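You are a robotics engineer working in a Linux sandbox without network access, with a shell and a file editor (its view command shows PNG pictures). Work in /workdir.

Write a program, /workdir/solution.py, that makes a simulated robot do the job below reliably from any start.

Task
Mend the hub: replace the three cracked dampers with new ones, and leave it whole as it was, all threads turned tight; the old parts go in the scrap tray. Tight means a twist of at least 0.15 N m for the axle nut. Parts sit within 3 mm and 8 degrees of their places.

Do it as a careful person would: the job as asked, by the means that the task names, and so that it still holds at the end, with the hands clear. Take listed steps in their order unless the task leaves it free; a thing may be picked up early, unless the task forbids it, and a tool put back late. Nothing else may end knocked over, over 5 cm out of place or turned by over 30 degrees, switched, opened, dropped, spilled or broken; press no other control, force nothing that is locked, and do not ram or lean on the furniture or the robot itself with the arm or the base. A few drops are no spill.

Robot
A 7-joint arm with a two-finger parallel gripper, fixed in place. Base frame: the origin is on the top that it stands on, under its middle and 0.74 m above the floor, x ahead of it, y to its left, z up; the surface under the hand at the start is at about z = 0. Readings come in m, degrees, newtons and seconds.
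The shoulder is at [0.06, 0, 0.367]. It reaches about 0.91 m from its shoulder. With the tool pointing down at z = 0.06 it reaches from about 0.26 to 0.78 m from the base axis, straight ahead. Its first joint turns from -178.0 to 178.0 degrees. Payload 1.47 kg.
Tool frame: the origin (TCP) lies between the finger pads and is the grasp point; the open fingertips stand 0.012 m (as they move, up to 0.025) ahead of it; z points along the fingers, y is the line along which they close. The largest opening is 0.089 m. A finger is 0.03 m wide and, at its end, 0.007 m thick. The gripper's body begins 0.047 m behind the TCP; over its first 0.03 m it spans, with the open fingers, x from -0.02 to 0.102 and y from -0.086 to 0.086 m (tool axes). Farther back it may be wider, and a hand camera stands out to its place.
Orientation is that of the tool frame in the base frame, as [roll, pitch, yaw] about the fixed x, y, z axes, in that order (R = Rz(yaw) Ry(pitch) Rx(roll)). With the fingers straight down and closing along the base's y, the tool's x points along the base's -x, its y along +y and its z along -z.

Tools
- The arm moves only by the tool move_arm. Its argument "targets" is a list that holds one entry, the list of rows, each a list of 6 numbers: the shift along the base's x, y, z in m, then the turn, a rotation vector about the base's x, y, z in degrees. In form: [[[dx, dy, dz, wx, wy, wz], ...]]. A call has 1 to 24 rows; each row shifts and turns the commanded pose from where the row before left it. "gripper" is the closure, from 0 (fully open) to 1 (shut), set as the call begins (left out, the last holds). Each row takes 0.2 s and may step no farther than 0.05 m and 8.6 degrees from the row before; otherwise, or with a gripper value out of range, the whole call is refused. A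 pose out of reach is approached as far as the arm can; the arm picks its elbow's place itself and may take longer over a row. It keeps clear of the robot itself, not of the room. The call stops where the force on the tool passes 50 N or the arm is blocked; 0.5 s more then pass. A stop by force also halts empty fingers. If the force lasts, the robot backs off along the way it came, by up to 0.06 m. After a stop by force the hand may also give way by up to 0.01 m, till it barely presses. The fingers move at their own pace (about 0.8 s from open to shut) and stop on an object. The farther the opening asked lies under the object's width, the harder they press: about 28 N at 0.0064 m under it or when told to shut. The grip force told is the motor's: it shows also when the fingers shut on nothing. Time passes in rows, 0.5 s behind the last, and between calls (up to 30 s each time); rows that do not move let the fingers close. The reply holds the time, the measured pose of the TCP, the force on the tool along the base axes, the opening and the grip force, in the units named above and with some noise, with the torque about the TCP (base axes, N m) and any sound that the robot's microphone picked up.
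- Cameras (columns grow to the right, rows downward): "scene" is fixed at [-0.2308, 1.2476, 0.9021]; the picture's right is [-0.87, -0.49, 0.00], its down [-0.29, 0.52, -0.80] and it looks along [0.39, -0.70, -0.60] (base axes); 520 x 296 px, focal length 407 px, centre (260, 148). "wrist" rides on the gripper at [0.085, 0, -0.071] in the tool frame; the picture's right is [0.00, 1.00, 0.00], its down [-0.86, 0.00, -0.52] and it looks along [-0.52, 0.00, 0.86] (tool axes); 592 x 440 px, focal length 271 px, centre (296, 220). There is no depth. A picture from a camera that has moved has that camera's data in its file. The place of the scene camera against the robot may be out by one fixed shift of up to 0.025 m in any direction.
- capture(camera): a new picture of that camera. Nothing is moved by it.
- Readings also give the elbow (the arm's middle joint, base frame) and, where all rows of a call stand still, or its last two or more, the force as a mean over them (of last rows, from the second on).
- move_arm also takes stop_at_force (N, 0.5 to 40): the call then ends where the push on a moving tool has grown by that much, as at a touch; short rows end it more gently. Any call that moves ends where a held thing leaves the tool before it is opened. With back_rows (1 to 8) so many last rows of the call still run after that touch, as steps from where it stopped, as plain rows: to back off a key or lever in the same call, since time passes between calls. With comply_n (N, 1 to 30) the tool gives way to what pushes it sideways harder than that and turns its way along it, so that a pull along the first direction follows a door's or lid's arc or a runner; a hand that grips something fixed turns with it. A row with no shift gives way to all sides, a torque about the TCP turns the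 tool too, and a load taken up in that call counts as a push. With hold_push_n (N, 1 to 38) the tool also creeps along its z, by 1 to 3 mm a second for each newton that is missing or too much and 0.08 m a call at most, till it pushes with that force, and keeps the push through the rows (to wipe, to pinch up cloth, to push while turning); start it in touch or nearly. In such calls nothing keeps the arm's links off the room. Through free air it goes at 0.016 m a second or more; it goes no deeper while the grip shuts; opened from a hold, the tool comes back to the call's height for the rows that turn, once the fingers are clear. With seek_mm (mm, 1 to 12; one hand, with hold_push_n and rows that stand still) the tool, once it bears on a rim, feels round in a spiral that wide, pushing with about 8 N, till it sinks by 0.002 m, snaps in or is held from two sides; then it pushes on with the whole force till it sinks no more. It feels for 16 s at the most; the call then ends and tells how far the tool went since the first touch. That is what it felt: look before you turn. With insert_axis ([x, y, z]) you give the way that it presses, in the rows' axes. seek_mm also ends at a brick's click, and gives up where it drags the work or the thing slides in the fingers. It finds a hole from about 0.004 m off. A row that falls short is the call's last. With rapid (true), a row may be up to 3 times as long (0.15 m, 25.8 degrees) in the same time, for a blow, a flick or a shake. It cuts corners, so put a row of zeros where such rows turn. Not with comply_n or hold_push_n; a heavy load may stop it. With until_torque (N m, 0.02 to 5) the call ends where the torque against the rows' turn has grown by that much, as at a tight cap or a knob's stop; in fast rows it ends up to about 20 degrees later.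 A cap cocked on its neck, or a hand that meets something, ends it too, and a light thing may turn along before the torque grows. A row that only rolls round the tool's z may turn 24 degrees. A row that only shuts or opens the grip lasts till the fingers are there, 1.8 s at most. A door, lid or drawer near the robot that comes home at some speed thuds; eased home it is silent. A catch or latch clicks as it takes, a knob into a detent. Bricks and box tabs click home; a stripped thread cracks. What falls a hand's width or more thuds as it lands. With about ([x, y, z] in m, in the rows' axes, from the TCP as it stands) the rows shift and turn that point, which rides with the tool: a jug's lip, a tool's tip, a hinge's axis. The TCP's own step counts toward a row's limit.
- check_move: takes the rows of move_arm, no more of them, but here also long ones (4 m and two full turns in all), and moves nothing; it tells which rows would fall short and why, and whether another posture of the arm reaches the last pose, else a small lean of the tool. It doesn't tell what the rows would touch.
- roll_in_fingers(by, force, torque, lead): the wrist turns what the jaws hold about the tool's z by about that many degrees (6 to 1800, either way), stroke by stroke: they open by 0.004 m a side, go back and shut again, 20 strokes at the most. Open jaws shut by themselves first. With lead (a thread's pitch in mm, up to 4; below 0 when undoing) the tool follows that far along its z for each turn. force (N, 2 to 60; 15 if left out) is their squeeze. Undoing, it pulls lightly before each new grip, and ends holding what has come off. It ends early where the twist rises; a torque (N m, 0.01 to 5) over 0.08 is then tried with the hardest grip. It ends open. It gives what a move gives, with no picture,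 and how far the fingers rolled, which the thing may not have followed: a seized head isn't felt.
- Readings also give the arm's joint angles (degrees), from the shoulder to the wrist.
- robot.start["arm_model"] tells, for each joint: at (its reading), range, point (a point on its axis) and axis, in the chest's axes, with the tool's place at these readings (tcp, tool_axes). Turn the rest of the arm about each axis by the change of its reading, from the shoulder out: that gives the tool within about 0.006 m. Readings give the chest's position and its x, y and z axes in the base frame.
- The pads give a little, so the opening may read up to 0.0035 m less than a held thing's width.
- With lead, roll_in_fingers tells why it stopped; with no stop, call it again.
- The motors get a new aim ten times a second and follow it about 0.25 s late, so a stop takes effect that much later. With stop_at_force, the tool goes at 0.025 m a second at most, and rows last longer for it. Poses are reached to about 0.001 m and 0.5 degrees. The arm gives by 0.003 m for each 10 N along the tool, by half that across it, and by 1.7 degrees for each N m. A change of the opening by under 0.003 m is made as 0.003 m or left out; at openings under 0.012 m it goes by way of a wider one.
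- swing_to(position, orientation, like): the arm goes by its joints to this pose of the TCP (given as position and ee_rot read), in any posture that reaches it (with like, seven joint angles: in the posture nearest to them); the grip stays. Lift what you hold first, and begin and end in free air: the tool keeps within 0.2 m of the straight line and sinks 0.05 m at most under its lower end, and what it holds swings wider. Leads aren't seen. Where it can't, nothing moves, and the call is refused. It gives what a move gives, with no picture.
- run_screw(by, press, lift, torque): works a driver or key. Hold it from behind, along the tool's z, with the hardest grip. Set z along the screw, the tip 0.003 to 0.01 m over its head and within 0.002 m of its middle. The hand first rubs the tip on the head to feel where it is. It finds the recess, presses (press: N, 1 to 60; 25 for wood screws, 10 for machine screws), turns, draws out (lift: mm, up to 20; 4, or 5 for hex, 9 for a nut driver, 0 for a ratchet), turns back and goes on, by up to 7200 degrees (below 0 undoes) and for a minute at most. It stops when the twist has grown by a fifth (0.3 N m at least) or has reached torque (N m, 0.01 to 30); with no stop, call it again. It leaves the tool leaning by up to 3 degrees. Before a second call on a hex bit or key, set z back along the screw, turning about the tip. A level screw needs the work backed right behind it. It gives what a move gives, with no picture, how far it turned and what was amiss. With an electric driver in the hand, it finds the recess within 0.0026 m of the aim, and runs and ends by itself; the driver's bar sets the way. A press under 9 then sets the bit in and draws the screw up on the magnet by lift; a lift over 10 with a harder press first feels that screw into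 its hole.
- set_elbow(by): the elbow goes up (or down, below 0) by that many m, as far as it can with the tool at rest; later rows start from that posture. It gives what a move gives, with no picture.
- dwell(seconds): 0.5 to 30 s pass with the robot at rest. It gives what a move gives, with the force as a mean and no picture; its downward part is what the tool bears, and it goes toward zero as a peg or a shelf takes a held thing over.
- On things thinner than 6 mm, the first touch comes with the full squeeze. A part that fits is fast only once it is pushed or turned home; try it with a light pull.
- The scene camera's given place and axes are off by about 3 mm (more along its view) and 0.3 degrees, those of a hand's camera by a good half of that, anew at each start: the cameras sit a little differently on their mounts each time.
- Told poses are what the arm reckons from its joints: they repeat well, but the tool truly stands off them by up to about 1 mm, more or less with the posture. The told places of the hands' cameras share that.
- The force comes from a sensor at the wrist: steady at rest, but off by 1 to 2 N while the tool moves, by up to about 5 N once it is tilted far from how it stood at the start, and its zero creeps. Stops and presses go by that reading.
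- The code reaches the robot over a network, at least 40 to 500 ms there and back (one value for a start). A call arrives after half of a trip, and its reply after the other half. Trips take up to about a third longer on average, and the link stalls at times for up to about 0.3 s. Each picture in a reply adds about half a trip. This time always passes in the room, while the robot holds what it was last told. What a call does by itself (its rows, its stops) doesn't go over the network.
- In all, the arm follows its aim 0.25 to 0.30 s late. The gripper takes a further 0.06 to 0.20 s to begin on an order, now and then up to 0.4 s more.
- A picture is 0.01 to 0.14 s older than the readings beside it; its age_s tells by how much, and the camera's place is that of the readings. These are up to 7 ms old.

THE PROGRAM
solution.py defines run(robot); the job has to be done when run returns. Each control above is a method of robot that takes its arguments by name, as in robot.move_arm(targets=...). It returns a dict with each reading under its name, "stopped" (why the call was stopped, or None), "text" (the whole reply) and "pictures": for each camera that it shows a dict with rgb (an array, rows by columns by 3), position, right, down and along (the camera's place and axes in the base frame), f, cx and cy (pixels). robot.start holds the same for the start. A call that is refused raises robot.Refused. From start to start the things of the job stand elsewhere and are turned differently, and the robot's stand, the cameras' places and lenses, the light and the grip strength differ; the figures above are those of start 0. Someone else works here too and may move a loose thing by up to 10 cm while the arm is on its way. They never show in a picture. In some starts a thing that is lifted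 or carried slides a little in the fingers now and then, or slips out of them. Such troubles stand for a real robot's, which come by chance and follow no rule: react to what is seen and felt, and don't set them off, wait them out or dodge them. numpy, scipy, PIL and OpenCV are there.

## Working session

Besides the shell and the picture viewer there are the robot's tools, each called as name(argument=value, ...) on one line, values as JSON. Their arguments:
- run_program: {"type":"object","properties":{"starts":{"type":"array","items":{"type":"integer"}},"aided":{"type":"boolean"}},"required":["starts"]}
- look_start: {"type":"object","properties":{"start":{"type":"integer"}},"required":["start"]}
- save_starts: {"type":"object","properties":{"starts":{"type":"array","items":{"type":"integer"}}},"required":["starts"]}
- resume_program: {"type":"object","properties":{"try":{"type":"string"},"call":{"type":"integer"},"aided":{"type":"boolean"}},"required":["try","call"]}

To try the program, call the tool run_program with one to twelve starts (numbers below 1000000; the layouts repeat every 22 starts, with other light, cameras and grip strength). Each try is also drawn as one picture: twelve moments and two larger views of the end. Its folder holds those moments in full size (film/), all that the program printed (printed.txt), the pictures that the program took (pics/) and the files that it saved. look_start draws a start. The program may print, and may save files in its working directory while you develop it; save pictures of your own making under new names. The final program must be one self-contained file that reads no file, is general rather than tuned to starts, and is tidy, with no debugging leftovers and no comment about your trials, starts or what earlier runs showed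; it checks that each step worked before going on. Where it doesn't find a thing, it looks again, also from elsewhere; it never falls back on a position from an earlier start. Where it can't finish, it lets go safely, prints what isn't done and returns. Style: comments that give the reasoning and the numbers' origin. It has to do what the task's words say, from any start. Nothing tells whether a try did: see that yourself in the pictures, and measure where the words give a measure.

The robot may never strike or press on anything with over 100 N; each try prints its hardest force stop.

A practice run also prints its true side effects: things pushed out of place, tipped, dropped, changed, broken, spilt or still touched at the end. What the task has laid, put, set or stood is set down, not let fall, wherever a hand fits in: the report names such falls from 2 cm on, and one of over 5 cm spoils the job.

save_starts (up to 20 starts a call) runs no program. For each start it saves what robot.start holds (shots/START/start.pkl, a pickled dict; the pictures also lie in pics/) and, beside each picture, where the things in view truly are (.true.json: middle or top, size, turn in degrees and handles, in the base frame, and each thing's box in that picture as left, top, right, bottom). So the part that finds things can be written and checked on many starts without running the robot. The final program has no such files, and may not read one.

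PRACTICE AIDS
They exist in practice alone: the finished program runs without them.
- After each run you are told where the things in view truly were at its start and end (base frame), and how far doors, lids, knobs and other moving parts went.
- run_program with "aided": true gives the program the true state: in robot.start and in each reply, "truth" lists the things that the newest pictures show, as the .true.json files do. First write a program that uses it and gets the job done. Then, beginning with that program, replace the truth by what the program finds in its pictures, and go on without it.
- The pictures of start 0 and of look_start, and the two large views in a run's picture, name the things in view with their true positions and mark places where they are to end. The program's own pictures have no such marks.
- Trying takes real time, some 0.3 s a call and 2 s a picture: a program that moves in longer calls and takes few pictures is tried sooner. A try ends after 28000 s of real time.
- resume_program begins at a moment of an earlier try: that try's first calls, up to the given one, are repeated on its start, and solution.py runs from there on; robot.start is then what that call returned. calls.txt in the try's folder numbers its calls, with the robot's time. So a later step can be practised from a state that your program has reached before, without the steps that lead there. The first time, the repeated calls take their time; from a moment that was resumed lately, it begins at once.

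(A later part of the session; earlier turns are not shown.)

run_program(starts=[7,9], aided=true)

```text
start 7: the program ran to its end; ended at 674 s after 406 calls; force stops 0; side effects: none; picture: runs/021_start7/film.png
truly, at the start (base frame, m): rear hub middle [0.396, -0.342, 0.066], turned 174.0 degrees; rear sprocket middle [0.396, -0.342, 0.077], turned -96.0 degrees; spacer collar middle [0.396, -0.342, 0.106], turned 174.0 degrees; new damper middle [0.516, -0.232, 0.021], turned -51.0 degrees; new damper middle [0.599, -0.321, 0.021], turned -19.0 degrees; new damper middle [0.699, -0.322, 0.021], turned 103.0 degrees; axle nut middle [0.396, -0.342, 0.12], turned 174.0 degrees; hub scrap top [0.165, -0.292, 0.004], turned -173.0 degrees
truly, at the end (base frame, m): rear hub middle [0.396, -0.342, 0.066], turned 174.0 degrees; rear sprocket middle [0.396, -0.341, 0.077], turned -97.0 degrees; spacer collar middle [0.397, -0.341, 0.106], turned 179.0 degrees; axle nut middle [0.396, -0.342, 0.12], turned 47.0 degrees; cracked damper middle [0.129, -0.339, 0.016], turned -78.0 degrees; cracked damper middle [0.125, -0.299, 0.016], turned -78.0 degrees; cracked damper middle [0.214, -0.286, 0.016], turned -77.0 degrees; hub scrap top [0.166, -0.292, 0.004], turned -173.0 degrees; leaflet middle [0.47, -0.567, 0.133], turned 176.0 degrees; scrap tray middle [0.166, -0.292, 0.018], turned -173.0 degrees; parts board middle [0.609, -0.304, 0.005], turned 179.0 degrees
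MENDED
217s #132 lift: the part slipped; 345s #215 confirm: the new damper is not where it was; 601s #364 screw_on: the jaws missed the axle nut

start 9: the program ran to its end; ended at 857 s after 481 calls; force stops 0; side effects: none; picture: runs/021_start9/film.png
truly, at the start (base frame, m): rear hub middle [0.252, -0.525, 0.066], turned -110.0 degrees; rear sprocket middle [0.252, -0.525, 0.077], turned -20.0 degrees; spacer collar middle [0.252, -0.525, 0.106], turned -110.0 degrees; new damper middle [0.312, -0.219, 0.021], turned -68.0 degrees; new damper middle [0.272, -0.28, 0.021], turned 85.0 degrees; new damper middle [0.197, -0.38, 0.021], turned -46.0 degrees; axle nut middle [0.252, -0.525, 0.12], turned -110.0 degrees; hub scrap top [0.278, -0.733, 0.004], turned -87.0 degrees; parts board middle [0.285, -0.278, 0.005], turned -94.0 degrees
truly, at the end (base frame, m): rear hub middle [0.252, -0.525, 0.066], turned -110.0 degrees; rear sprocket middle [0.252, -0.525, 0.077], turned -22.0 degrees; spacer collar middle [0.252, -0.526, 0.106], turned -75.0 degrees; axle nut middle [0.252, -0.525, 0.12], turned 79.0 degrees; cracked damper middle [0.277, -0.671, 0.016], turned -73.0 degrees; cracked damper middle [0.298, -0.702, 0.016], turned -71.0 degrees; cracked damper middle [0.238, -0.702, 0.016], turned 29.0 degrees; hub scrap top [0.278, -0.733, 0.004], turned -87.0 degrees; scrap tray middle [0.278, -0.733, 0.018], turned -87.0 degrees; parts board middle [0.285, -0.278, 0.005], turned -94.0 degrees; leaflet middle [0.562, -0.542, 0.133], turned -91.0 degrees
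MENDED
513s #271 pinch: the jaws missed the spacer; 812s #454 screw_on: the axle nut does not tighten
```

```bash
cd /workdir && sed -n '/#### STEP 15/,$p' runs/021_start7/log.txt | cut -c1-230
```

```text
 437.9  276  #### STEP 15 put the sprocket back
 437.9  276  fit_part sprocket
 437.9  276    take_for_seating sprocket
 437.9  276      pinch sprocket
 437.9  276        choose_grasp sprocket 0
 437.9  276          = (-0.0 -0.0 51.6 | y-75.0 t180.0) w 0.042
 437.9  276        travel
 439.4  277          . move_arm d=1x [ 0.   0.  25.4] [ 0. -0. -0.] -> [ 391.8 -384.2  169.6] e [ 0.1  0.5 -0.4] F [-0.4, -0.4, -0.1] Mz -0.01 w 0.0677 ff 0.1 
 441.3  278          . swing_to dq=0 q=[-6, 6, 1, 140, 0, 35, 0] -> [475.3 -34.3 169.8] e [-0.4  0.6 -0.2] F [-0.6, -0.6, -0.1] Mz -0.01 w 0.0677 ff 0.1 
 442.4  279          . move_arm d=2x [  0.    0.  -58.4] [ 0. -0.  0.] -> [475.6 -34.9 111.6] e [-0.1 -0.  -0. ] F [-1.0, -0.7, -0.2] Mz 0.0 w 0.0677 ff 0.2 
 443.4  280        . move_arm gripper=0.35 d=1x [0. 0. 0.] [0. 0. 0.] -> [475.1 -34.9 111.1] e [-0.6 -0.  -0.5] F [-0.65, -0.63, -0.07] Mz 0.0 w 0.0576 ff 0.0 
 443.4  280        confirm sprocket
 443.4  281          capture
 443.4  281            best_fit (475.5 -34.7 0.0 | y70.2 t0.0) rating 0.81
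 443.4  281          =  (475.5 -34.7 0.0 | y70.2 t0.0) TRUTH d=[-0.5  0.3  0. ] yaw -50.0 tilt 0
 445.9  282        . move_arm stop_at_force=4.0 d=6x [ -0.2   0.2 -25. ] [-0.   0.  -0.1] -> [475.7 -34.8  86.1] e [ 0.2 -0.1 -0.5] F [-0.7, -0.6, 0.0] Mz -0.01 w 0.0576 ff 0.0 
 448.4  283        . move_arm stop_at_force=4.0 d=9x [  0.   0. -35.] [ 0. -0. -0.] -> [475.5 -34.8  51.1] e [ 0.  -0.1 -0.5] F [-0.8, -0.5, -0.1] Mz -0.01 w 0.0576 ff 0.1 
 450.1  284        . move_arm gripper=1.0 d=1x [0. 0. 0.] [0. 0. 0.] -> [475.5 -34.7  51.2] e [ 0.   0.  -0.4] F [-0.68, -0.58, 0.26] Mz 0.05 w 0.042 ff 27.8 
 450.1  284      lift sprocket 0.035
 451.4  285        . move_arm d=3x [ 0.  0. 35.] [-0.  0.  0.] -> [475.  -34.9  85.9] e [-0.5 -0.2 -0.7] F [-0.5, -0.7, -6.2] Mz 0.0 w 0.042 ff 27.8 
 451.4  286        capture
 451.4  286        measure_grip
 451.4  286            best_fit (475.3 -34.9 35.1 | y70.2 t0.2) rating 0.78
 451.4  286          = (-0.21 0.16 51.12 | [ 0.1 -0.2  0.1]) rate 0.78 TRUTH d=[0.3 0.1 0.1] yaw -50.0 tilt 0
 451.4  286      can_seat
 451.4  286        = True
 451.4  286    seat 0.131 0.059
 451.4  286      travel
 453.9  287        . move_arm d=3x [  0.    0.  103.4] [-0.  0.  0.] -> [475.5 -34.4 189.4] e [ 0.   0.3 -0.6] F [-0.4, -0.7, -6.4] Mz -0.01 w 0.042 ff 28.5 
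 455.7  288        . swing_to dq=2 q=[-43, 11, -2, 125, 0, 44, 6] -> [ 395.4 -342.1  206.7] e [-0.9 -0.5 -0.4] F [-0.3, -0.5, -6.3] Mz 0.0 w 0.042 ff 28.0 
 456.5  289        . move_arm d=1x [  0.   0. -10.] [ 0.  0. -0.] -> [ 396.  -341.3  196.5] e [-0.3  0.3 -0.6] F [-0.7, -0.9, -6.0] Mz -0.01 w 0.042 ff 28.2 
 456.5  290      capture
 456.5  290      measure_grip
 456.5  290          best_fit (395.9 -341.8 145.6 | y23.6 t0.2) rating 0.77
 456.5  290        = (-0.19 0.13 51.11 | [ 0.1 -0.2  0.1]) rate 0.77 TRUTH d=[-0.1  0.3 -0.4] yaw -96.0 tilt 0
 456.5  290      can_seat
 456.5  290        = True
 458.7  291      . move_arm stop_at_force=8.0 d=3x [ -0.  -0. -10.] [-0.  0.  0.] -> [ 396.1 -341.7  187.2] e [-0.1 -0.1  0.1] F [-0.5, -0.5, -6.3] Mz 0.0 w 0.042 ff 28.3 
 464.1  292      . move_arm stop_at_force=4.0 d=24x [  0.   0. -48.] [-0. -0. -0.] -> [ 396.1 -341.6  138.3] e [-0.1  0.  -0.8] F [-0.8, -0.6, -6.1] Mz -0.01 w 0.042 ff 28.1 
 468.5  293      . move_arm stop_at_force=4.0 d=19x [  0.   0. -38.] [-0. -0. -0.] -> [ 395.9 -341.1  107.3] e [-0.3  0.5  0. ] F [-0.8, -1.1, -5.3] Mz 0.0 w 0.042 ff 28.3 stopped in row 19: TOUCH as was asked; the commanded pose 
 468.5  293      held_bottom
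 468.5  293        = 56.1
 468.5  293      held_bottom
 468.5  293        = 56.1
 468.5  293      = above goal 0.1
 468.5  293    let_go
 469.8  294      . move_arm gripper=0.35 d=1x [0. 0. 0.] [0. 0. 0.] -> [ 396.9 -341.6  107.3] e [0.7 0.  0. ] F [-0.96, -0.59, -1.28] Mz 0.0 w 0.0576 ff 0.1 
 471.4  295      . move_arm d=5x [-0.   0.2 60. ] [ 0.  0. -0.] -> [ 396.  -341.5  166.9] e [-0.2 -0.1 -0.4] F [-1.0, -0.3, -0.4] Mz -0.01 w 0.0576 ff 0.1 
 471.4  296    capture
 471.4  296    is_fitted sprocket
 471.4  296        best_fit (395.7 -341.3 55.9 | y23.7 t0.0) rating 0.81
 471.4  296      = True (396.0 -341.7 56.0 | y23.6 t0.0) TRUTH d=[ 0.  -0.7  0. ] yaw -96.0 tilt 0
 471.4  296  #### STEP 16 put the spacer back
 471.4  296  fit_part spacer
 471.4  296    take_for_seating spacer
 471.4  296      pinch spacer
 471.4  296        choose_grasp spacer 0
 471.4  296          = (0.0 -0.0 27.8 | y-75.0 t180.0) w 0.022
 471.4  296        travel
 473.0  297          . move_arm d=1x [ 0.   0.  22.7] [ 0.  0. -0.] -> [ 395.7 -341.5  189.6] e [-0.5 -0.1 -0.4] F [-0.6, -0.6, -0.1] Mz -0.01 w 0.0576 ff 0.1 
 475.1  298          . swing_to dq=2 q=[-69, 10, -3, 129, 1, 41, 29] -> [ 206.3 -439.5  189.7] e [ 1.5  0.6 -0.3] F [-0.9, -0.5, -0.1] Mz -0.01 w 0.0576 ff 0.0 
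 476.6  299          . move_arm d=4x [   0.     0.  -102.2] [ 0.  0. -0.] -> [ 205.9 -439.7   87.9] e [1.1 0.4 0.1] F [-1.1, -0.6, 0.0] Mz 0.0 w 0.0576 ff 0.0 
 478.6  300        . move_arm gripper=0.57 d=1x [0. 0. 0.] [0. 0. 0.] -> [ 204.8 -440.    88. ] e [0.  0.1 0.2] F [-0.83, -0.49, 0.01] Mz -0.01 w 0.0376 ff 0.1 
 478.6  300        confirm spacer
 478.6  301          capture
 478.6  301            best_fit (205.2 -439.7 0.0 | y-28.1 t0.0) rating 0.66
 478.6  301          =  (205.2 -439.7 0.0 | y-28.1 t0.0) TRUTH d=[0.2 0.3 0. ] yaw 122.0 tilt 0
 481.1  302        . move_arm stop_at_force=4.0 d=6x [  0.4   0.4 -25. ] [ 0.  -0.  -1.8] -> [ 205.7 -440.    62.7] e [ 0.5 -0.3 -0.1] F [-0.8, -0.5, -0.1] Mz 0.0 w 0.0376 ff 0.2 
 483.5  303        . move_arm stop_at_force=4.0 d=9x [ -0.   0. -35.] [-0. -0. -0.] -> [ 205.4 -439.7   27.9] e [ 0.2 -0.   0.1] F [-0.8, -0.4, 0.1] Mz -0.01 w 0.0376 ff 0.0 
 484.8  304        . move_arm gripper=1.0 d=1x [0. 0. 0.] [0. 0. 0.] -> [ 205.4 -439.8   27.8] e [ 0.2 -0.1 -0. ] F [-0.83, -0.48, 0.13] Mz -0.01 w 0.022 ff 28.0 
 484.8  304      lift spacer 0.035
 486.0  305        . move_arm d=3x [ 0.  0. 35.] [-0.  0.  0.] -> [ 205.3 -438.9   62.5] e [ 0.1  0.8 -0.3] F [-0.9, -0.3, -0.3] Mz -0.01 w 0.022 ff 27.8 
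 486.0  306        capture
 486.0  306        measure_grip
 486.0  306            best_fit (205.8 -438.5 33.9 | y-27.8 t0.6) rating 0.74
 486.0  306          = (0.07 0.09 27.81 | [-0.3 -0.2  0.2]) rate 0.68 TRUTH d=[-0.5 -0.3 -0.1] yaw 122.0 tilt 0
 486.0  306      can_seat
 486.0  306        = True
 486.0  306    seat 0.131 0.101
 486.0  306      travel
 488.1  307        . move_arm d=3x [ 0.   0.  87.2] [-0.  0.  0.] -> [ 205.6 -439.9  150.5] e [ 0.4 -0.2  0.5] F [-1.0, -0.4, -0.1] Mz -0.01 w 0.022 ff 27.8 
 489.6  308        . swing_to dq=1 q=[-47, 14, 1, 126, 0, 40, 0] -> [ 396.8 -341.4  178.6] e [ 0.9  0.2 -0.2] F [-0.5, -0.4, -0.7] Mz -0.01 w 0.022 ff 27.9 
 490.4  309        . move_arm d=1x [ 0.  0. -5.] [ 0. -0.  0.] -> [ 396.4 -341.4  173.4] e [ 0.5  0.2 -0.4] F [-0.9, -0.4, -0.7] Mz 0.0 w 0.022 ff 27.8 
 490.4  310      capture
 490.4  310      measure_grip
 490.4  310          best_fit (396.9 -342.2 146.6 | y29.2 t1.5) rating 0.65
 490.4  310        = (0.09 0.24 27.58 | [-0.3 -1.4  0.2]) rate 0.65 TRUTH d=[-0.3  0.1 -0. ] yaw 179.0 tilt 1
 490.4  310      can_seat
 490.4  310        = True
 492.3  311      . move_arm stop_at_force=8.0 d=3x [ -0.3   0.5 -10.2] [-0.8 -0.8  0. ] -> [ 395.9 -341.1  163.6] e [ 0.3 -0.   0. ] F [-0.8, -0.2, -0.5] Mz -0.01 w 0.022 ff 28.4 
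 497.1  312      . move_arm stop_at_force=4.0 d=22x [  0.   0. -44.] [-0.  0. -0.] -> [ 395.9 -341.1  126.1] e [ 0.3 -0.   0. ] F [-0.7, -0.6, 0.1] Mz 0.0 w 0.022 ff 28.1 stopped in row 21: TOUCH as was asked; the commanded pose n
 497.1  312      held_bottom
 497.1  312        = 98.5
 497.1  312      held_bottom
 497.1  312        = 98.5
 497.1  312      = above goal 0.5
 497.1  312    let_go
 498.3  313      . move_arm gripper=0.57 d=1x [0. 0. 0.] [0. 0. 0.] -> [ 395.8 -341.1  126.1] e [ 0.2 -0.   0. ] F [-0.68, -0.41, -0.06] Mz 0.0 w 0.038 ff 0.1 
 499.7  314      . move_arm d=4x [-1.2  0.9 60. ] [-0. -0.  0.] -> [ 394.7 -340.   186. ] e [ 0.4  0.2 -0.1] F [-0.7, -0.4, -0.2] Mz -0.01 w 0.038 ff 0.1 
 499.7  315    capture
 499.7  315    is_fitted spacer
 499.7  315        best_fit (397.3 -342.3 98.7 | y23.4 t0.0) rating 0.79
 499.7  315      = True (396.0 -341.7 98.0 | y23.6 t0.0) TRUTH d=[-1.  -0.7  0. ] yaw 180.0 tilt 0
 499.7  315  #### STEP 17 screw the axle nut on tight
 499.7  315  screw_on
 499.7  315    take_for_seating axle nut
 499.7  315      pinch axle nut
 499.7  315        choose_grasp axle nut 0
 499.7  315          = (-0.0 0.0 27.9 | y120.0 t180.0) w 0.019
 499.7  315        travel
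 501.9  316          . swing_to dq=7 q=[-40, 1, 7, 150, 0, 29, -15] -> [ 370.1 -200.   150.4] e [-0.2  0.2  0.4] F [-0.6, -0.5, 0.0] Mz -0.01 w 0.038 ff 0.0 
 503.1  317          . move_arm d=3x [  0.    0.  -62.1] [-0. -0.  0.] -> [ 370.4 -200.6   87.7] e [ 0.1 -0.4 -0.2] F [-0.6, -0.4, 0.0] Mz -0.01 w 0.038 ff 0.1 
 504.5  318        . move_arm gripper=0.61 d=1x [0. 0. 0.] [0. 0. 0.] -> [ 370.4 -200.6   87.8] e [ 0.1 -0.4 -0.1] F [-0.56, -0.44, -0.09] Mz -0.01 w 0.0348 ff 0.2 
 504.5  318        confirm axle nut
 504.5  319          capture
 504.5  319            best_fit (370.3 -200.0 0.0 | y-137.2 t0.0) rating 0.64
 504.5  319          =  (370.3 -200.0 0.0 | y-137.2 t0.0) TRUTH d=[ 0.3 -0.  -0.5] yaw -17.0 tilt 0
 506.8  320        . move_arm stop_at_force=4.0 d=5x [  0.1   0.2 -25. ] [ 0.  0. -0.] -> [ 370.7 -200.    62.8] e [ 0.3  0.  -0.1] F [-0.8, -0.4, 0.0] Mz -0.01 w 0.0348 ff 0.0 
 509.2  321        . move_arm stop_at_force=4.0 d=9x [ -0.   0. -35.] [-0. -0. -0.] -> [ 370.7 -200.1   28. ] e [ 0.4 -0.1  0.1] F [-0.7, -0.2, 0.0] Mz 0.0 w 0.0348 ff 0.1 
 510.7  322        . move_arm gripper=1.0 d=1x [0. 0. 0.] [0. 0. 0.] -> [ 370.6 -200.1   28. ] e [ 0.3 -0.1  0.1] F [-0.69, -0.12, 0.0] Mz 0.0 w 0.0188 ff 27.9 
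 510.7  322      lift axle nut 0.035
 511.9  323        . move_arm d=3x [ 0.  0. 35.] [0. 0. 0.] -> [ 370.1 -200.1   63.1] e [-0.2 -0.1  0.2] F [-0.6, -0.4, -0.3] Mz -0.01 w 0.0188 ff 27.8 
 511.9  324        capture
 511.9  324        measure_grip
 511.9  324            best_fit (366.3 -199.1 31.6 | y-136.8 t3.0) rating 0.68
 511.9  324          = (-4.51 0.28 31.53 | [ 0.1 -3.1 -0.4]) rate 0.68 TRUTH d=[-3.4  0.8 -3.9] yaw -17.0 tilt 0
 511.9  324      can_seat
 511.9  324        = True
 511.9  324    seat 0.131 0.127
 511.9  324      travel
 514.0  325        . move_arm d=3x [ 0.   0.  87.1] [0. 0. 0.] -> [ 370.5 -200.1  149.7] e [ 0.2 -0.1 -0.3] F [-0.8, -0.3, -0.5] Mz -0.01 w 0.0188 ff 27.6 
 516.9  326        . swing_to dq=0 q=[-48, 14, 2, 124, 3, 44, -123] -> [ 397.  -339.1  187.6] e [ 0.5 -0.2 -0.1] F [-0.8, -0.2, -0.3] Mz -0.01 w 0.0188 ff 27.9 
 517.7  327        . move_arm d=1x [  0.   0. -10.] [0. 0. 0.] -> [ 395.9 -338.8  177.7] e [-0.6  0.1 -0. ] F [-1.0, -0.4, -0.3] Mz -0.01 w 0.0188 ff 28.0 
 517.7  328      capture
 517.7  328      measure_grip
 517.7  328          best_fit (396.4 -338.4 149.4 | y-45.2 t2.0) rating 0.76
 517.7  328        = (-4.61 0.11 31.52 | [ 0.1 -3.3 -0.5]) rate 0.71 TRUTH d=[-0.6 -3.6 -3.3] yaw 74.0 tilt 3
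 517.7  328      can_seat
 517.7  328        = True
 519.7  329      . move_arm stop_at_force=8.0 d=3x [  0.2  -0.1 -10. ] [ 0.3 -0.1 -0.1] -> [ 397.  -339.1  167.6] e [ 0.4 -0.1 -0.1] F [-0.9, -0.5, -0.3] Mz -0.01 w 0.0188 ff 28.2 
 521.6  330      . move_arm stop_at_force=4.0 d=14x [  0.   0. -28.] [-0. -0. -0.] -> [ 397.2 -339.2  159.2] e [ 0.6 -0.2  0. ] F [-0.7, -0.2, 0.2] Mz -0.02 w 0.0188 ff 28.4 stopped in row 6: TOUCH as was asked; the commanded pose
 521.6  330      held_bottom
 521.6  330        = 127.4
 522.8  331      . move_arm stop_at_force=8.0 d=3x [-0.3 -1.1  8.5] [-0. -0. -0.] -> [ 396.3 -340.5  167.7] e [-0.1 -0.4  0. ] F [-0.8, -0.3, -0.3] Mz -0.01 w 0.0188 ff 28.1 
 525.0  332      . move_arm stop_at_force=4.0 d=14x [  0.   0. -28.] [-0. -0. -0.] -> [ 396.  -341.6  157.4] e [-0.4 -1.5  0. ] F [-1.7, -2.6, 0.4] Mz -0.01 w 0.0188 ff 28.6 stopped in row 8: TOUCH as was asked; the commanded pose
 525.0  332      held_bottom
 525.0  332        = 125.6
 525.0  332      held_bottom
 525.0  332        = 125.6
 525.0  332      = above goal 11.6
 525.0  332    let_go
 526.2  333      . move_arm gripper=0.61 d=1x [0. 0. 0.] [0. 0. 0.] -> [ 396.7 -340.3  156.9] e [ 0.3 -0.2 -0.5] F [-1.11, -1.16, -0.03] Mz -0.02 w 0.0344 ff 0.0 
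 527.7  334      . move_arm d=4x [-1.  -3.4 59.9] [-0.  0.  0.] -> [ 396.1 -343.4  216.8] e [ 0.7  0.  -0.5] F [-0.7, -0.3, -0.5] Mz -0.01 w 0.0344 ff 0.1 
 527.7  334    pinch axle nut 120.0
 527.7  334      choose_grasp axle nut 120.0
 527.7  334        = (0.0 0.0 28.0 | y120.0 t180.0) w 0.019
 527.7  334      travel
 528.6  335        . swing_to dq=1 q=[-47, 10, 1, 124, 0, 45, -120] -> [ 396.7 -341.9  214.6] e [ 0.7 -0.2  1. ] F [-0.6, -0.4, -0.2] Mz 0.0 w 0.0344 ff 0.1 
 529.4  336      . move_arm gripper=0.61 d=1x [0. 0. 0.] [0. 0. 0.] -> [ 396.3 -341.8  214.1] e [ 0.3 -0.1  0.5] F [-0.85, -0.44, -0.14] Mz 0.0 w 0.0344 ff 0.1 
 531.1  337      . move_arm stop_at_force=4.0 d=5x [  0.   0. -25.] [0. 0. 0.] -> [ 396.1 -341.7  189. ] e [0.1 0.  0.4] F [-0.8, -0.3, -0.2] Mz 0.0 w 0.0344 ff 0.0 
 533.5  338      . move_arm stop_at_force=4.0 d=9x [  0.   0. -35.] [0. 0. 0.] -> [ 396.4 -341.7  152.7] e [ 0.4  0.  -0.9] F [-0.7, -0.3, -0.2] Mz -0.01 w 0.0344 ff 0.1 
 534.7  339      . move_arm gripper=1.0 d=1x [0. 0. 0.] [0. 0. 0.] -> [ 396.1 -341.9  154. ] e [ 0.1 -0.2  0.4] F [-1.15, -0.18, -0.09] Mz -0.02 w 0.0192 ff 27.6 
 535.6  340    . move_arm d=1x [ 0.  0. -1.] [0. 0. 0.] -> [ 396.1 -341.9  154. ] e [ 0.1 -0.2  1.4] F [-1.9, 0.5, 2.1] Mz -0.02 w 0.0192 ff 28.0 
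 540.2  341    . move_arm rapid=1 until_torque=0.2 d=20x [ 0.   0.  -0.8] [   0.    0. -240.] -> [ 395.7 -342.   153.1] e [-0.3 -0.3  1.3] F [-1.3, 0.3, 2.6] Mz 0.01 w 0.0192 ff 27.9 
 541.4  342    . move_arm gripper=0.61 d=1x [0. 0. 0.] [0. 0. 0.] -> [ 395.7 -342.1  152. ] e [-0.3 -0.4  0.2] F [-0.91, -0.09, 0.66] Mz 0.0 w 0.0352 ff 0.1 
 544.1  343    . move_arm d=10x [0. 0. 0.] [  0.   0. 240.] -> [ 396.5 -341.7  152.6] e [0.5 0.  0.8] F [-0.8, -0.7, -0.1] Mz 0.0 w 0.0352 ff 0.0 
 545.3  344    . move_arm gripper=1.0 d=1x [0. 0. 0.] [0. 0. 0.] -> [ 396.1 -341.8  152.7] e [ 0.1 -0.1  0.9] F [-1.51, -0.37, 0.11] Mz -0.01 w 0.0192 ff 28.1 
 550.7  345    . move_arm rapid=1 until_torque=0.2 d=20x [ 0.   0.  -0.8] [   0.    0. -240.] -> [ 395.7 -342.2  152. ] e [-0.3 -0.5  1. ] F [0.6, -1.7, -0.4] Mz -0.03 w 0.0188 ff 28.3 
 552.7  346    . move_arm gripper=0.61 d=1x [0. 0. 0.] [0. 0. 0.] -> [ 395.9 -341.4  152.4] e [-0.1  0.3  1.4] F [-0.55, -0.62, -1.43] Mz -0.01 w 0.0352 ff 0.0 
 555.4  347    . move_arm d=10x [0. 0. 0.] [  0.   0. 240.] -> [ 396.5 -342.3  152.5] e [ 0.5 -0.6  1.5] F [-0.8, -0.4, -0.3] Mz -0.01 w 0.0352 ff 0.1 
 556.6  348    . move_arm gripper=1.0 d=1x [0. 0. 0.] [0. 0. 0.] -> [ 396.2 -341.8  152.6] e [ 0.2 -0.1  1.6] F [-0.47, -0.73, -0.4] Mz 0.01 w 0.0188 ff 27.8 
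 561.2  349    . move_arm rapid=1 until_torque=0.2 d=20x [ 0.   0.  -0.8] [   0.    0. -240.] -> [ 396.1 -341.8  151.8] e [ 0.1 -0.1  1.7] F [-0.1, -1.1, -0.4] Mz -0.03 w 0.0188 ff 27.8 
 562.5  350    . move_arm gripper=0.61 d=1x [0. 0. 0.] [0. 0. 0.] -> [ 396.  -341.8  153.1] e [-0.  -0.1  3. ] F [-0.81, -0.58, -1.13] Mz -0.01 w 0.0352 ff 0.1 
 565.1  351    . move_arm d=10x [0. 0. 0.] [  0.   0. 240.] -> [ 395.7 -342.2  152.9] e [-0.3 -0.5  2.8] F [-0.7, -0.6, -0.1] Mz -0.01 w 0.0352 ff 0.1 
 566.3  352    . move_arm gripper=1.0 d=1x [0. 0. 0.] [0. 0. 0.] -> [ 396.1 -341.8  152.6] e [ 0.1 -0.1  2.5] F [-0.58, -0.6, -0.5] Mz 0.01 w 0.0188 ff 27.8 
 571.7  353    . move_arm rapid=1 until_torque=0.2 d=20x [ 0.   0.  -0.8] [   0.    0. -240.] -> [ 395.7 -342.   151.8] e [-0.3 -0.3  2.5] F [0.3, -1.8, -0.6] Mz -0.02 w 0.0188 ff 27.7 
 573.8  354    . move_arm gripper=0.61 d=1x [0. 0. 0.] [0. 0. 0.] -> [ 395.7 -341.7  152.5] e [-0.3  0.   3.2] F [-0.77, -0.68, -1.56] Mz -0.01 w 0.0352 ff 0.1 
 576.4  355    . move_arm d=10x [0. 0. 0.] [  0.   0. 240.] -> [ 396.2 -341.9  152.8] e [ 0.2 -0.2  3.5] F [-1.0, -0.4, -0.7] Mz -0.01 w 0.0352 ff 0.1 
 577.6  356    . move_arm gripper=1.0 d=1x [0. 0. 0.] [0. 0. 0.] -> [ 396.  -341.7  152.8] e [-0.   0.   3.5] F [-1.63, -0.23, -0.31] Mz 0.01 w 0.0188 ff 28.2 
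 583.0  357    . move_arm rapid=1 until_torque=0.2 d=20x [ 0.   0.  -0.8] [   0.    0. -240.] -> [ 395.8 -341.9  152.1] e [-0.2 -0.2  3.6] F [-0.3, -0.9, -0.5] Mz -0.03 w 0.0188 ff 28.3 
 585.0  358    . move_arm gripper=0.61 d=1x [0. 0. 0.] [0. 0. 0.] -> [ 395.8 -341.9  153. ] e [-0.2 -0.2  4.5] F [-1.07, -0.59, -1.06] Mz 0.0 w 0.0352 ff 0.0 
 587.8  359    . move_arm d=10x [0. 0. 0.] [  0.   0. 240.] -> [ 396.3 -341.7  152.7] e [0.3 0.  4.2] F [-0.9, -0.7, -0.1] Mz 0.0 w 0.0352 ff 0.0 
 589.0  360    . move_arm gripper=1.0 d=1x [0. 0. 0.] [0. 0. 0.] -> [ 396.  -341.4  152.7] e [-0.   0.3  4.2] F [-1.33, -0.27, -0.34] Mz 0.0 w 0.0188 ff 27.8 
 594.4  361    . move_arm rapid=1 until_torque=0.2 d=20x [ 0.   0.  -0.8] [   0.    0. -240.] -> [ 395.8 -342.   151.9] e [-0.2 -0.3  4.3] F [-0.3, -0.8, -0.6] Mz -0.03 w 0.0188 ff 27.9 
 596.4  362    . move_arm gripper=0.61 d=1x [0. 0. 0.] [0. 0. 0.] -> [ 395.8 -341.7  152.2] e [-0.2  0.   4.6] F [-0.79, -0.58, -1.35] Mz -0.01 w 0.0352 ff 0.0 
 599.1  363    . move_arm d=10x [0. 0. 0.] [  0.   0. 240.] -> [ 396.2 -341.   151.9] e [0.2 0.7 4.3] F [-1.1, -0.5, -0.7] Mz 0.0 w 0.0352 ff 0.0 
 600.9  364    . move_arm gripper=1.0 d=1x [0. 0. 0.] [0. 0. 0.] -> [ 396.7 -342.1  155. ] e [0. 0. 0.] F [-1.16, -0.31, 1.63] Mz 0.0 w 0.0 ff 20.5 stopped in row 1: the held thing left the tool; the commanded pose is now the meas
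 600.9  364    MISHAP the jaws missed the axle nut
 600.9  364  recover
 602.1  365    . move_arm gripper=0.82 d=1x [0. 0. 0.] [0. 0. 0.] -> [ 396.7 -342.2  154.9] e [ 0.  -0.1 -0.1] F [-0.91, -0.48, -0.5] Mz 0.0 w 0.0159 ff 0.1 
 603.1  366    . move_arm d=2x [ 0.1  0.  30. ] [0. 0. 0.] -> [ 396.5 -342.2  185.1] e [-0.3 -0.1  0.1] F [-1.0, -0.4, -0.8] Mz 0.0 w 0.0159 ff 0.1 
 603.1  366  screw_on
 603.1  366    travel
 607.5  367      . swing_to dq=3 q=[-40, 12, -3, 128, 1, 41, 62] -> [ 402.1 -320.   188.6] e [0.1 0.2 0.2] F [-1.0, -0.7, -0.6] Mz 0.0 w 0.0159 ff 0.0 
 607.5  368    capture
 607.5  368    travel
 611.3  369      . swing_to dq=1 q=[-49, 12, 1, 128, 0, 41, -62] -> [ 374.9 -347.2  188.2] e [ 0.5  0.1 -0.2] F [-0.9, -0.5, -0.7] Mz -0.01 w 0.0159 ff 0.1 
 611.3  370    capture
 611.3  370    is_fitted axle nut
 611.3  370        best_fit (396.0 -342.0 116.1 | y14.7 t0.0) rating 0.56
 611.3  370      = True (396.0 -341.7 116.1 | y14.7 t0.0) TRUTH d=[ 0.   0.3 -0.4] yaw 75.0 tilt 0
 611.3  370    pinch axle nut 120.0
 611.3  370      choose_grasp axle nut 120.0
 611.3  370        = (0.0 0.0 28.0 | y60.0 t180.0) w 0.019
 611.3  370      travel
 614.0  371        . swing_to dq=2 q=[-48, 11, 3, 125, -1, 44, -120] -> [ 396.  -341.2  203.9] e [-0.   0.5 -0.1] F [-1.0, -0.6, -0.6] Mz 0.0 w 0.0159 ff 0.2 
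 615.3  372      . move_arm gripper=0.61 d=1x [0. 0. 0.] [0. 0. 0.] -> [ 396.  -341.2  203.9] e [-0.   0.5 -0.1] F [-0.98, -0.59, -0.65] Mz 0.0 w 0.0348 ff 0.1 
 616.9  373      . move_arm stop_at_force=4.0 d=5x [  0.   0. -25.] [0. 0. 0.] -> [ 396.2 -341.6  179. ] e [ 0.2  0.1 -0. ] F [-1.0, -0.6, -0.6] Mz 0.0 w 0.0348 ff 0.0 
 619.4  374      . move_arm stop_at_force=4.0 d=9x [  0.   0. -35.] [0. 0. 0.] -> [ 396.2 -341.7  144.1] e [0.2 0.  0.1] F [-1.1, -0.5, -0.6] Mz 0.0 w 0.0348 ff 0.0 
 620.6  375      . move_arm gripper=1.0 d=1x [0. 0. 0.] [0. 0. 0.] -> [ 396.1 -341.6  144.2] e [0.1 0.1 0.2] F [-1.13, -0.61, -0.39] Mz 0.0 w 0.0188 ff 28.2 
 621.4  376    . move_arm d=1x [ 0.  0. -1.] [0. 0. 0.] -> [ 396.1 -341.6  144.2] e [0.1 0.1 1.2] F [-1.9, 0.1, 2.0] Mz -0.01 w 0.0188 ff 28.2 
 626.0  377    . move_arm rapid=1 until_torque=0.2 d=20x [ 0.   0.  -0.8] [   0.    0. -240.] -> [ 395.8 -342.2  143.4] e [-0.2 -0.5  1.2] F [-0.7, -0.3, -0.4] Mz 0.01 w 0.0188 ff 27.4 
 627.3  378    . move_arm gripper=0.61 d=1x [0. 0. 0.] [0. 0. 0.] -> [ 396.  -341.9  143.3] e [-0.  -0.2  1.1] F [-1.06, -0.46, -0.53] Mz -0.01 w 0.0352 ff 0.0 
 629.9  379    . move_arm d=10x [0. 0. 0.] [  0.   0. 240.] -> [ 396.2 -342.   143.2] e [ 0.2 -0.3  1. ] F [-1.2, -1.0, -0.6] Mz 0.0 w 0.0352 ff 0.0 
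 631.3  380    . move_arm gripper=1.0 d=1x [0. 0. 0.] [0. 0. 0.] -> [ 396.  -341.9  143.5] e [-0.  -0.2  1.3] F [-1.47, -0.43, 0.03] Mz -0.01 w 0.0188 ff 28.1 
 636.1  381    . move_arm rapid=1 until_torque=0.2 d=20x [ 0.   0.  -0.8] [   0.    0. -240.] -> [ 395.8 -342.2  142.5] e [-0.2 -0.5  1.1] F [-1.0, -0.5, -0.4] Mz 0.01 w 0.0188 ff 27.5 
 637.1  382    . move_arm gripper=0.61 d=1x [0. 0. 0.] [0. 0. 0.] -> [ 395.8 -342.2  142.4] e [-0.2 -0.5  1. ] F [-1.05, -0.48, -0.49] Mz -0.01 w 0.0352 ff 0.0 
 639.9  383    . move_arm d=10x [0. 0. 0.] [  0.   0. 240.] -> [ 395.9 -341.6  143. ] e [-0.1  0.1  1.6] F [-0.9, -0.5, -0.8] Mz -0.01 w 0.0352 ff 0.0 
 641.2  384    . move_arm gripper=1.0 d=1x [0. 0. 0.] [0. 0. 0.] -> [ 396.1 -341.9  143. ] e [ 0.1 -0.2  1.6] F [-1.02, -0.58, -0.64] Mz 0.0 w 0.0192 ff 28.2 
 645.8  385    . move_arm rapid=1 until_torque=0.2 d=20x [ 0.   0.  -0.8] [   0.    0. -240.] -> [ 396.1 -341.8  142.7] e [ 0.1 -0.1  2.2] F [-0.6, -0.6, -0.8] Mz 0.02 w 0.0188 ff 28.4 
 647.0  386    . move_arm gripper=0.61 d=1x [0. 0. 0.] [0. 0. 0.] -> [ 396.1 -341.8  143. ] e [ 0.1 -0.1  2.5] F [-0.82, -0.64, -0.9] Mz 0.0 w 0.0352 ff 0.1 
 649.7  387    . move_arm d=10x [0. 0. 0.] [  0.   0. 240.] -> [ 396.  -341.3  142.9] e [-0.   0.4  2.4] F [-0.9, -0.6, -0.7] Mz -0.01 w 0.0352 ff 0.0 
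 650.9  388    . move_arm gripper=1.0 d=1x [0. 0. 0.] [0. 0. 0.] -> [ 396.  -341.4  142.8] e [-0.   0.3  2.3] F [-0.9, -0.69, -0.58] Mz 0.0 w 0.0192 ff 27.8 
 652.1  389    . move_arm rapid=1 until_torque=0.2 d=20x [ 0.   0.  -0.8] [   0.    0. -240.] -> [ 396.1 -341.5  142.8] e [0. 0. 0.] F [-1.0, -0.5, -0.5] Mz -0.22 w 0.0192 ff 27.8 stopped in row 3: the torque grew by the amount as
 652.1  389    tighten 0.019
 652.9  390      . move_arm rapid=1 d=1x [ 0.  0. -0.] [ 0.   0.  -2.5] -> [ 396.2 -341.3  142.8] e [0.1 0.2 0. ] F [-1.2, -0.8, -0.7] Mz 0.23 w 0.0192 ff 27.9 
 653.8  391      . move_arm rapid=1 d=1x [ 0.  0. -0.] [ 0.   0.  -2.5] -> [ 396.3 -341.3  142.8] e [0.2 0.2 0. ] F [-0.8, -0.8, -0.5] Mz 0.35 w 0.0192 ff 28.3 
 654.6  392      . move_arm rapid=1 d=1x [ 0.  0. -0.] [ 0.   0.  -2.5] -> [ 396.3 -341.3  142.8] e [0.2 0.2 0. ] F [-1.1, -0.3, -0.6] Mz 0.37 w 0.0192 ff 28.2 
 655.5  393      . move_arm rapid=1 d=1x [ 0.  0. -0.] [ 0.   0.  -2.5] -> [ 396.4 -341.3  142.8] e [0.3 0.2 0. ] F [-1.3, -0.7, -0.2] Mz 0.39 w 0.0192 ff 28.0 
 656.3  394      . move_arm rapid=1 d=1x [ 0.  0. -0.] [ 0.   0.  -2.5] -> [ 396.5 -341.2  142.8] e [0.4 0.3 0. ] F [-1.4, -0.6, 0.2] Mz 0.36 w 0.0196 ff 27.4 
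 657.1  395      . move_arm rapid=1 d=1x [ 0.  0. -0.] [ 0.   0.  -2.5] -> [ 396.9 -341.3  142.7] e [ 0.8  0.2 -0. ] F [-0.4, -0.8, -0.6] Mz 0.32 w 0.02 ff 27.7 
 658.2  396      . dwell seconds=0.5 -> [ 396.9 -341.3  142.7] e [ 0.8  0.2 -0. ] F [1.45, -0.1, -0.46] Mz 0.18 w 0.02 ff 28.0 
 659.3  397      . dwell seconds=0.5 -> [ 396.9 -341.3  142.7] e [ 0.8  0.2 -0. ] F [1.76, 0.17, -0.33] Mz 0.15 w 0.02 ff 27.6 
 660.4  398      . dwell seconds=0.5 -> [ 396.8 -341.3  142.7] e [ 0.7  0.2 -0. ] F [1.78, 0.23, -0.41] Mz 0.22 w 0.02 ff 27.9 
 661.5  399      . dwell seconds=0.5 -> [ 396.8 -341.3  142.7] e [ 0.7  0.2 -0. ] F [1.77, 0.25, -0.4] Mz 0.21 w 0.02 ff 27.7 
 661.5  399      = True
 662.8  400    . move_arm gripper=0.61 d=1x [0. 0. 0.] [0. 0. 0.] -> [ 396.  -341.5  142.9] e [-0.1  0.   0.2] F [-0.25, -0.33, -0.57] Mz 0.0 w 0.0348 ff 0.1 
 664.2  401    . move_arm d=4x [ 0.1  0.2 60. ] [0. 0. 0.] -> [ 396.1 -340.9  202.9] e [-0.1  0.4  0.2] F [-1.0, -0.5, -0.5] Mz -0.01 w 0.0348 ff 0.1 
 664.2  401  #### STEP 18 check the work
 664.2  401  check_work
 664.2  401    travel
 668.0  402      . swing_to dq=3 q=[-40, 12, -3, 128, 1, 41, 62] -> [ 401.9 -320.4  188.4] e [-0.1 -0.2  0. ] F [-1.1, -0.8, -0.4] Mz 0.0 w 0.0348 ff 0.0 
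 668.0  403    capture
 668.0  403    travel
 671.7  404      . swing_to dq=1 q=[-49, 11, 1, 128, 0, 41, -62] -> [ 374.1 -347.1  188.1] e [-0.3  0.2 -0.3] F [-0.9, -0.8, -0.5] Mz 0.0 w 0.0348 ff 0.1 
 671.7  405    capture
 671.7  405    is_fitted sprocket
 671.7  405        best_fit (396.0 -341.5 56.0 | y23.4 t0.0) rating 0.77
 671.7  405      = True (396.0 -341.7 56.0 | y23.6 t0.0) TRUTH d=[ 0.  -0.7  0. ] yaw -97.0 tilt 0
 671.7  405    is_fitted axle nut
 671.7  405        best_fit (396.2 -341.9 113.6 | y47.9 t0.0) rating 0.63
 671.7  405      = True (396.0 -341.7 114.0 | y47.9 t0.0) TRUTH d=[0.  0.3 0.5] yaw 47.0 tilt 0
 673.8  406  . move_arm d=2x [ 0.   0.  61.6] [0. 0. 0.] -> [ 374.3 -347.2  250.4] e [-0.1  0.1  0.4] F [-1.1, -0.7, -0.6] Mz -0.01 w 0.0348 ff 0.0 
```

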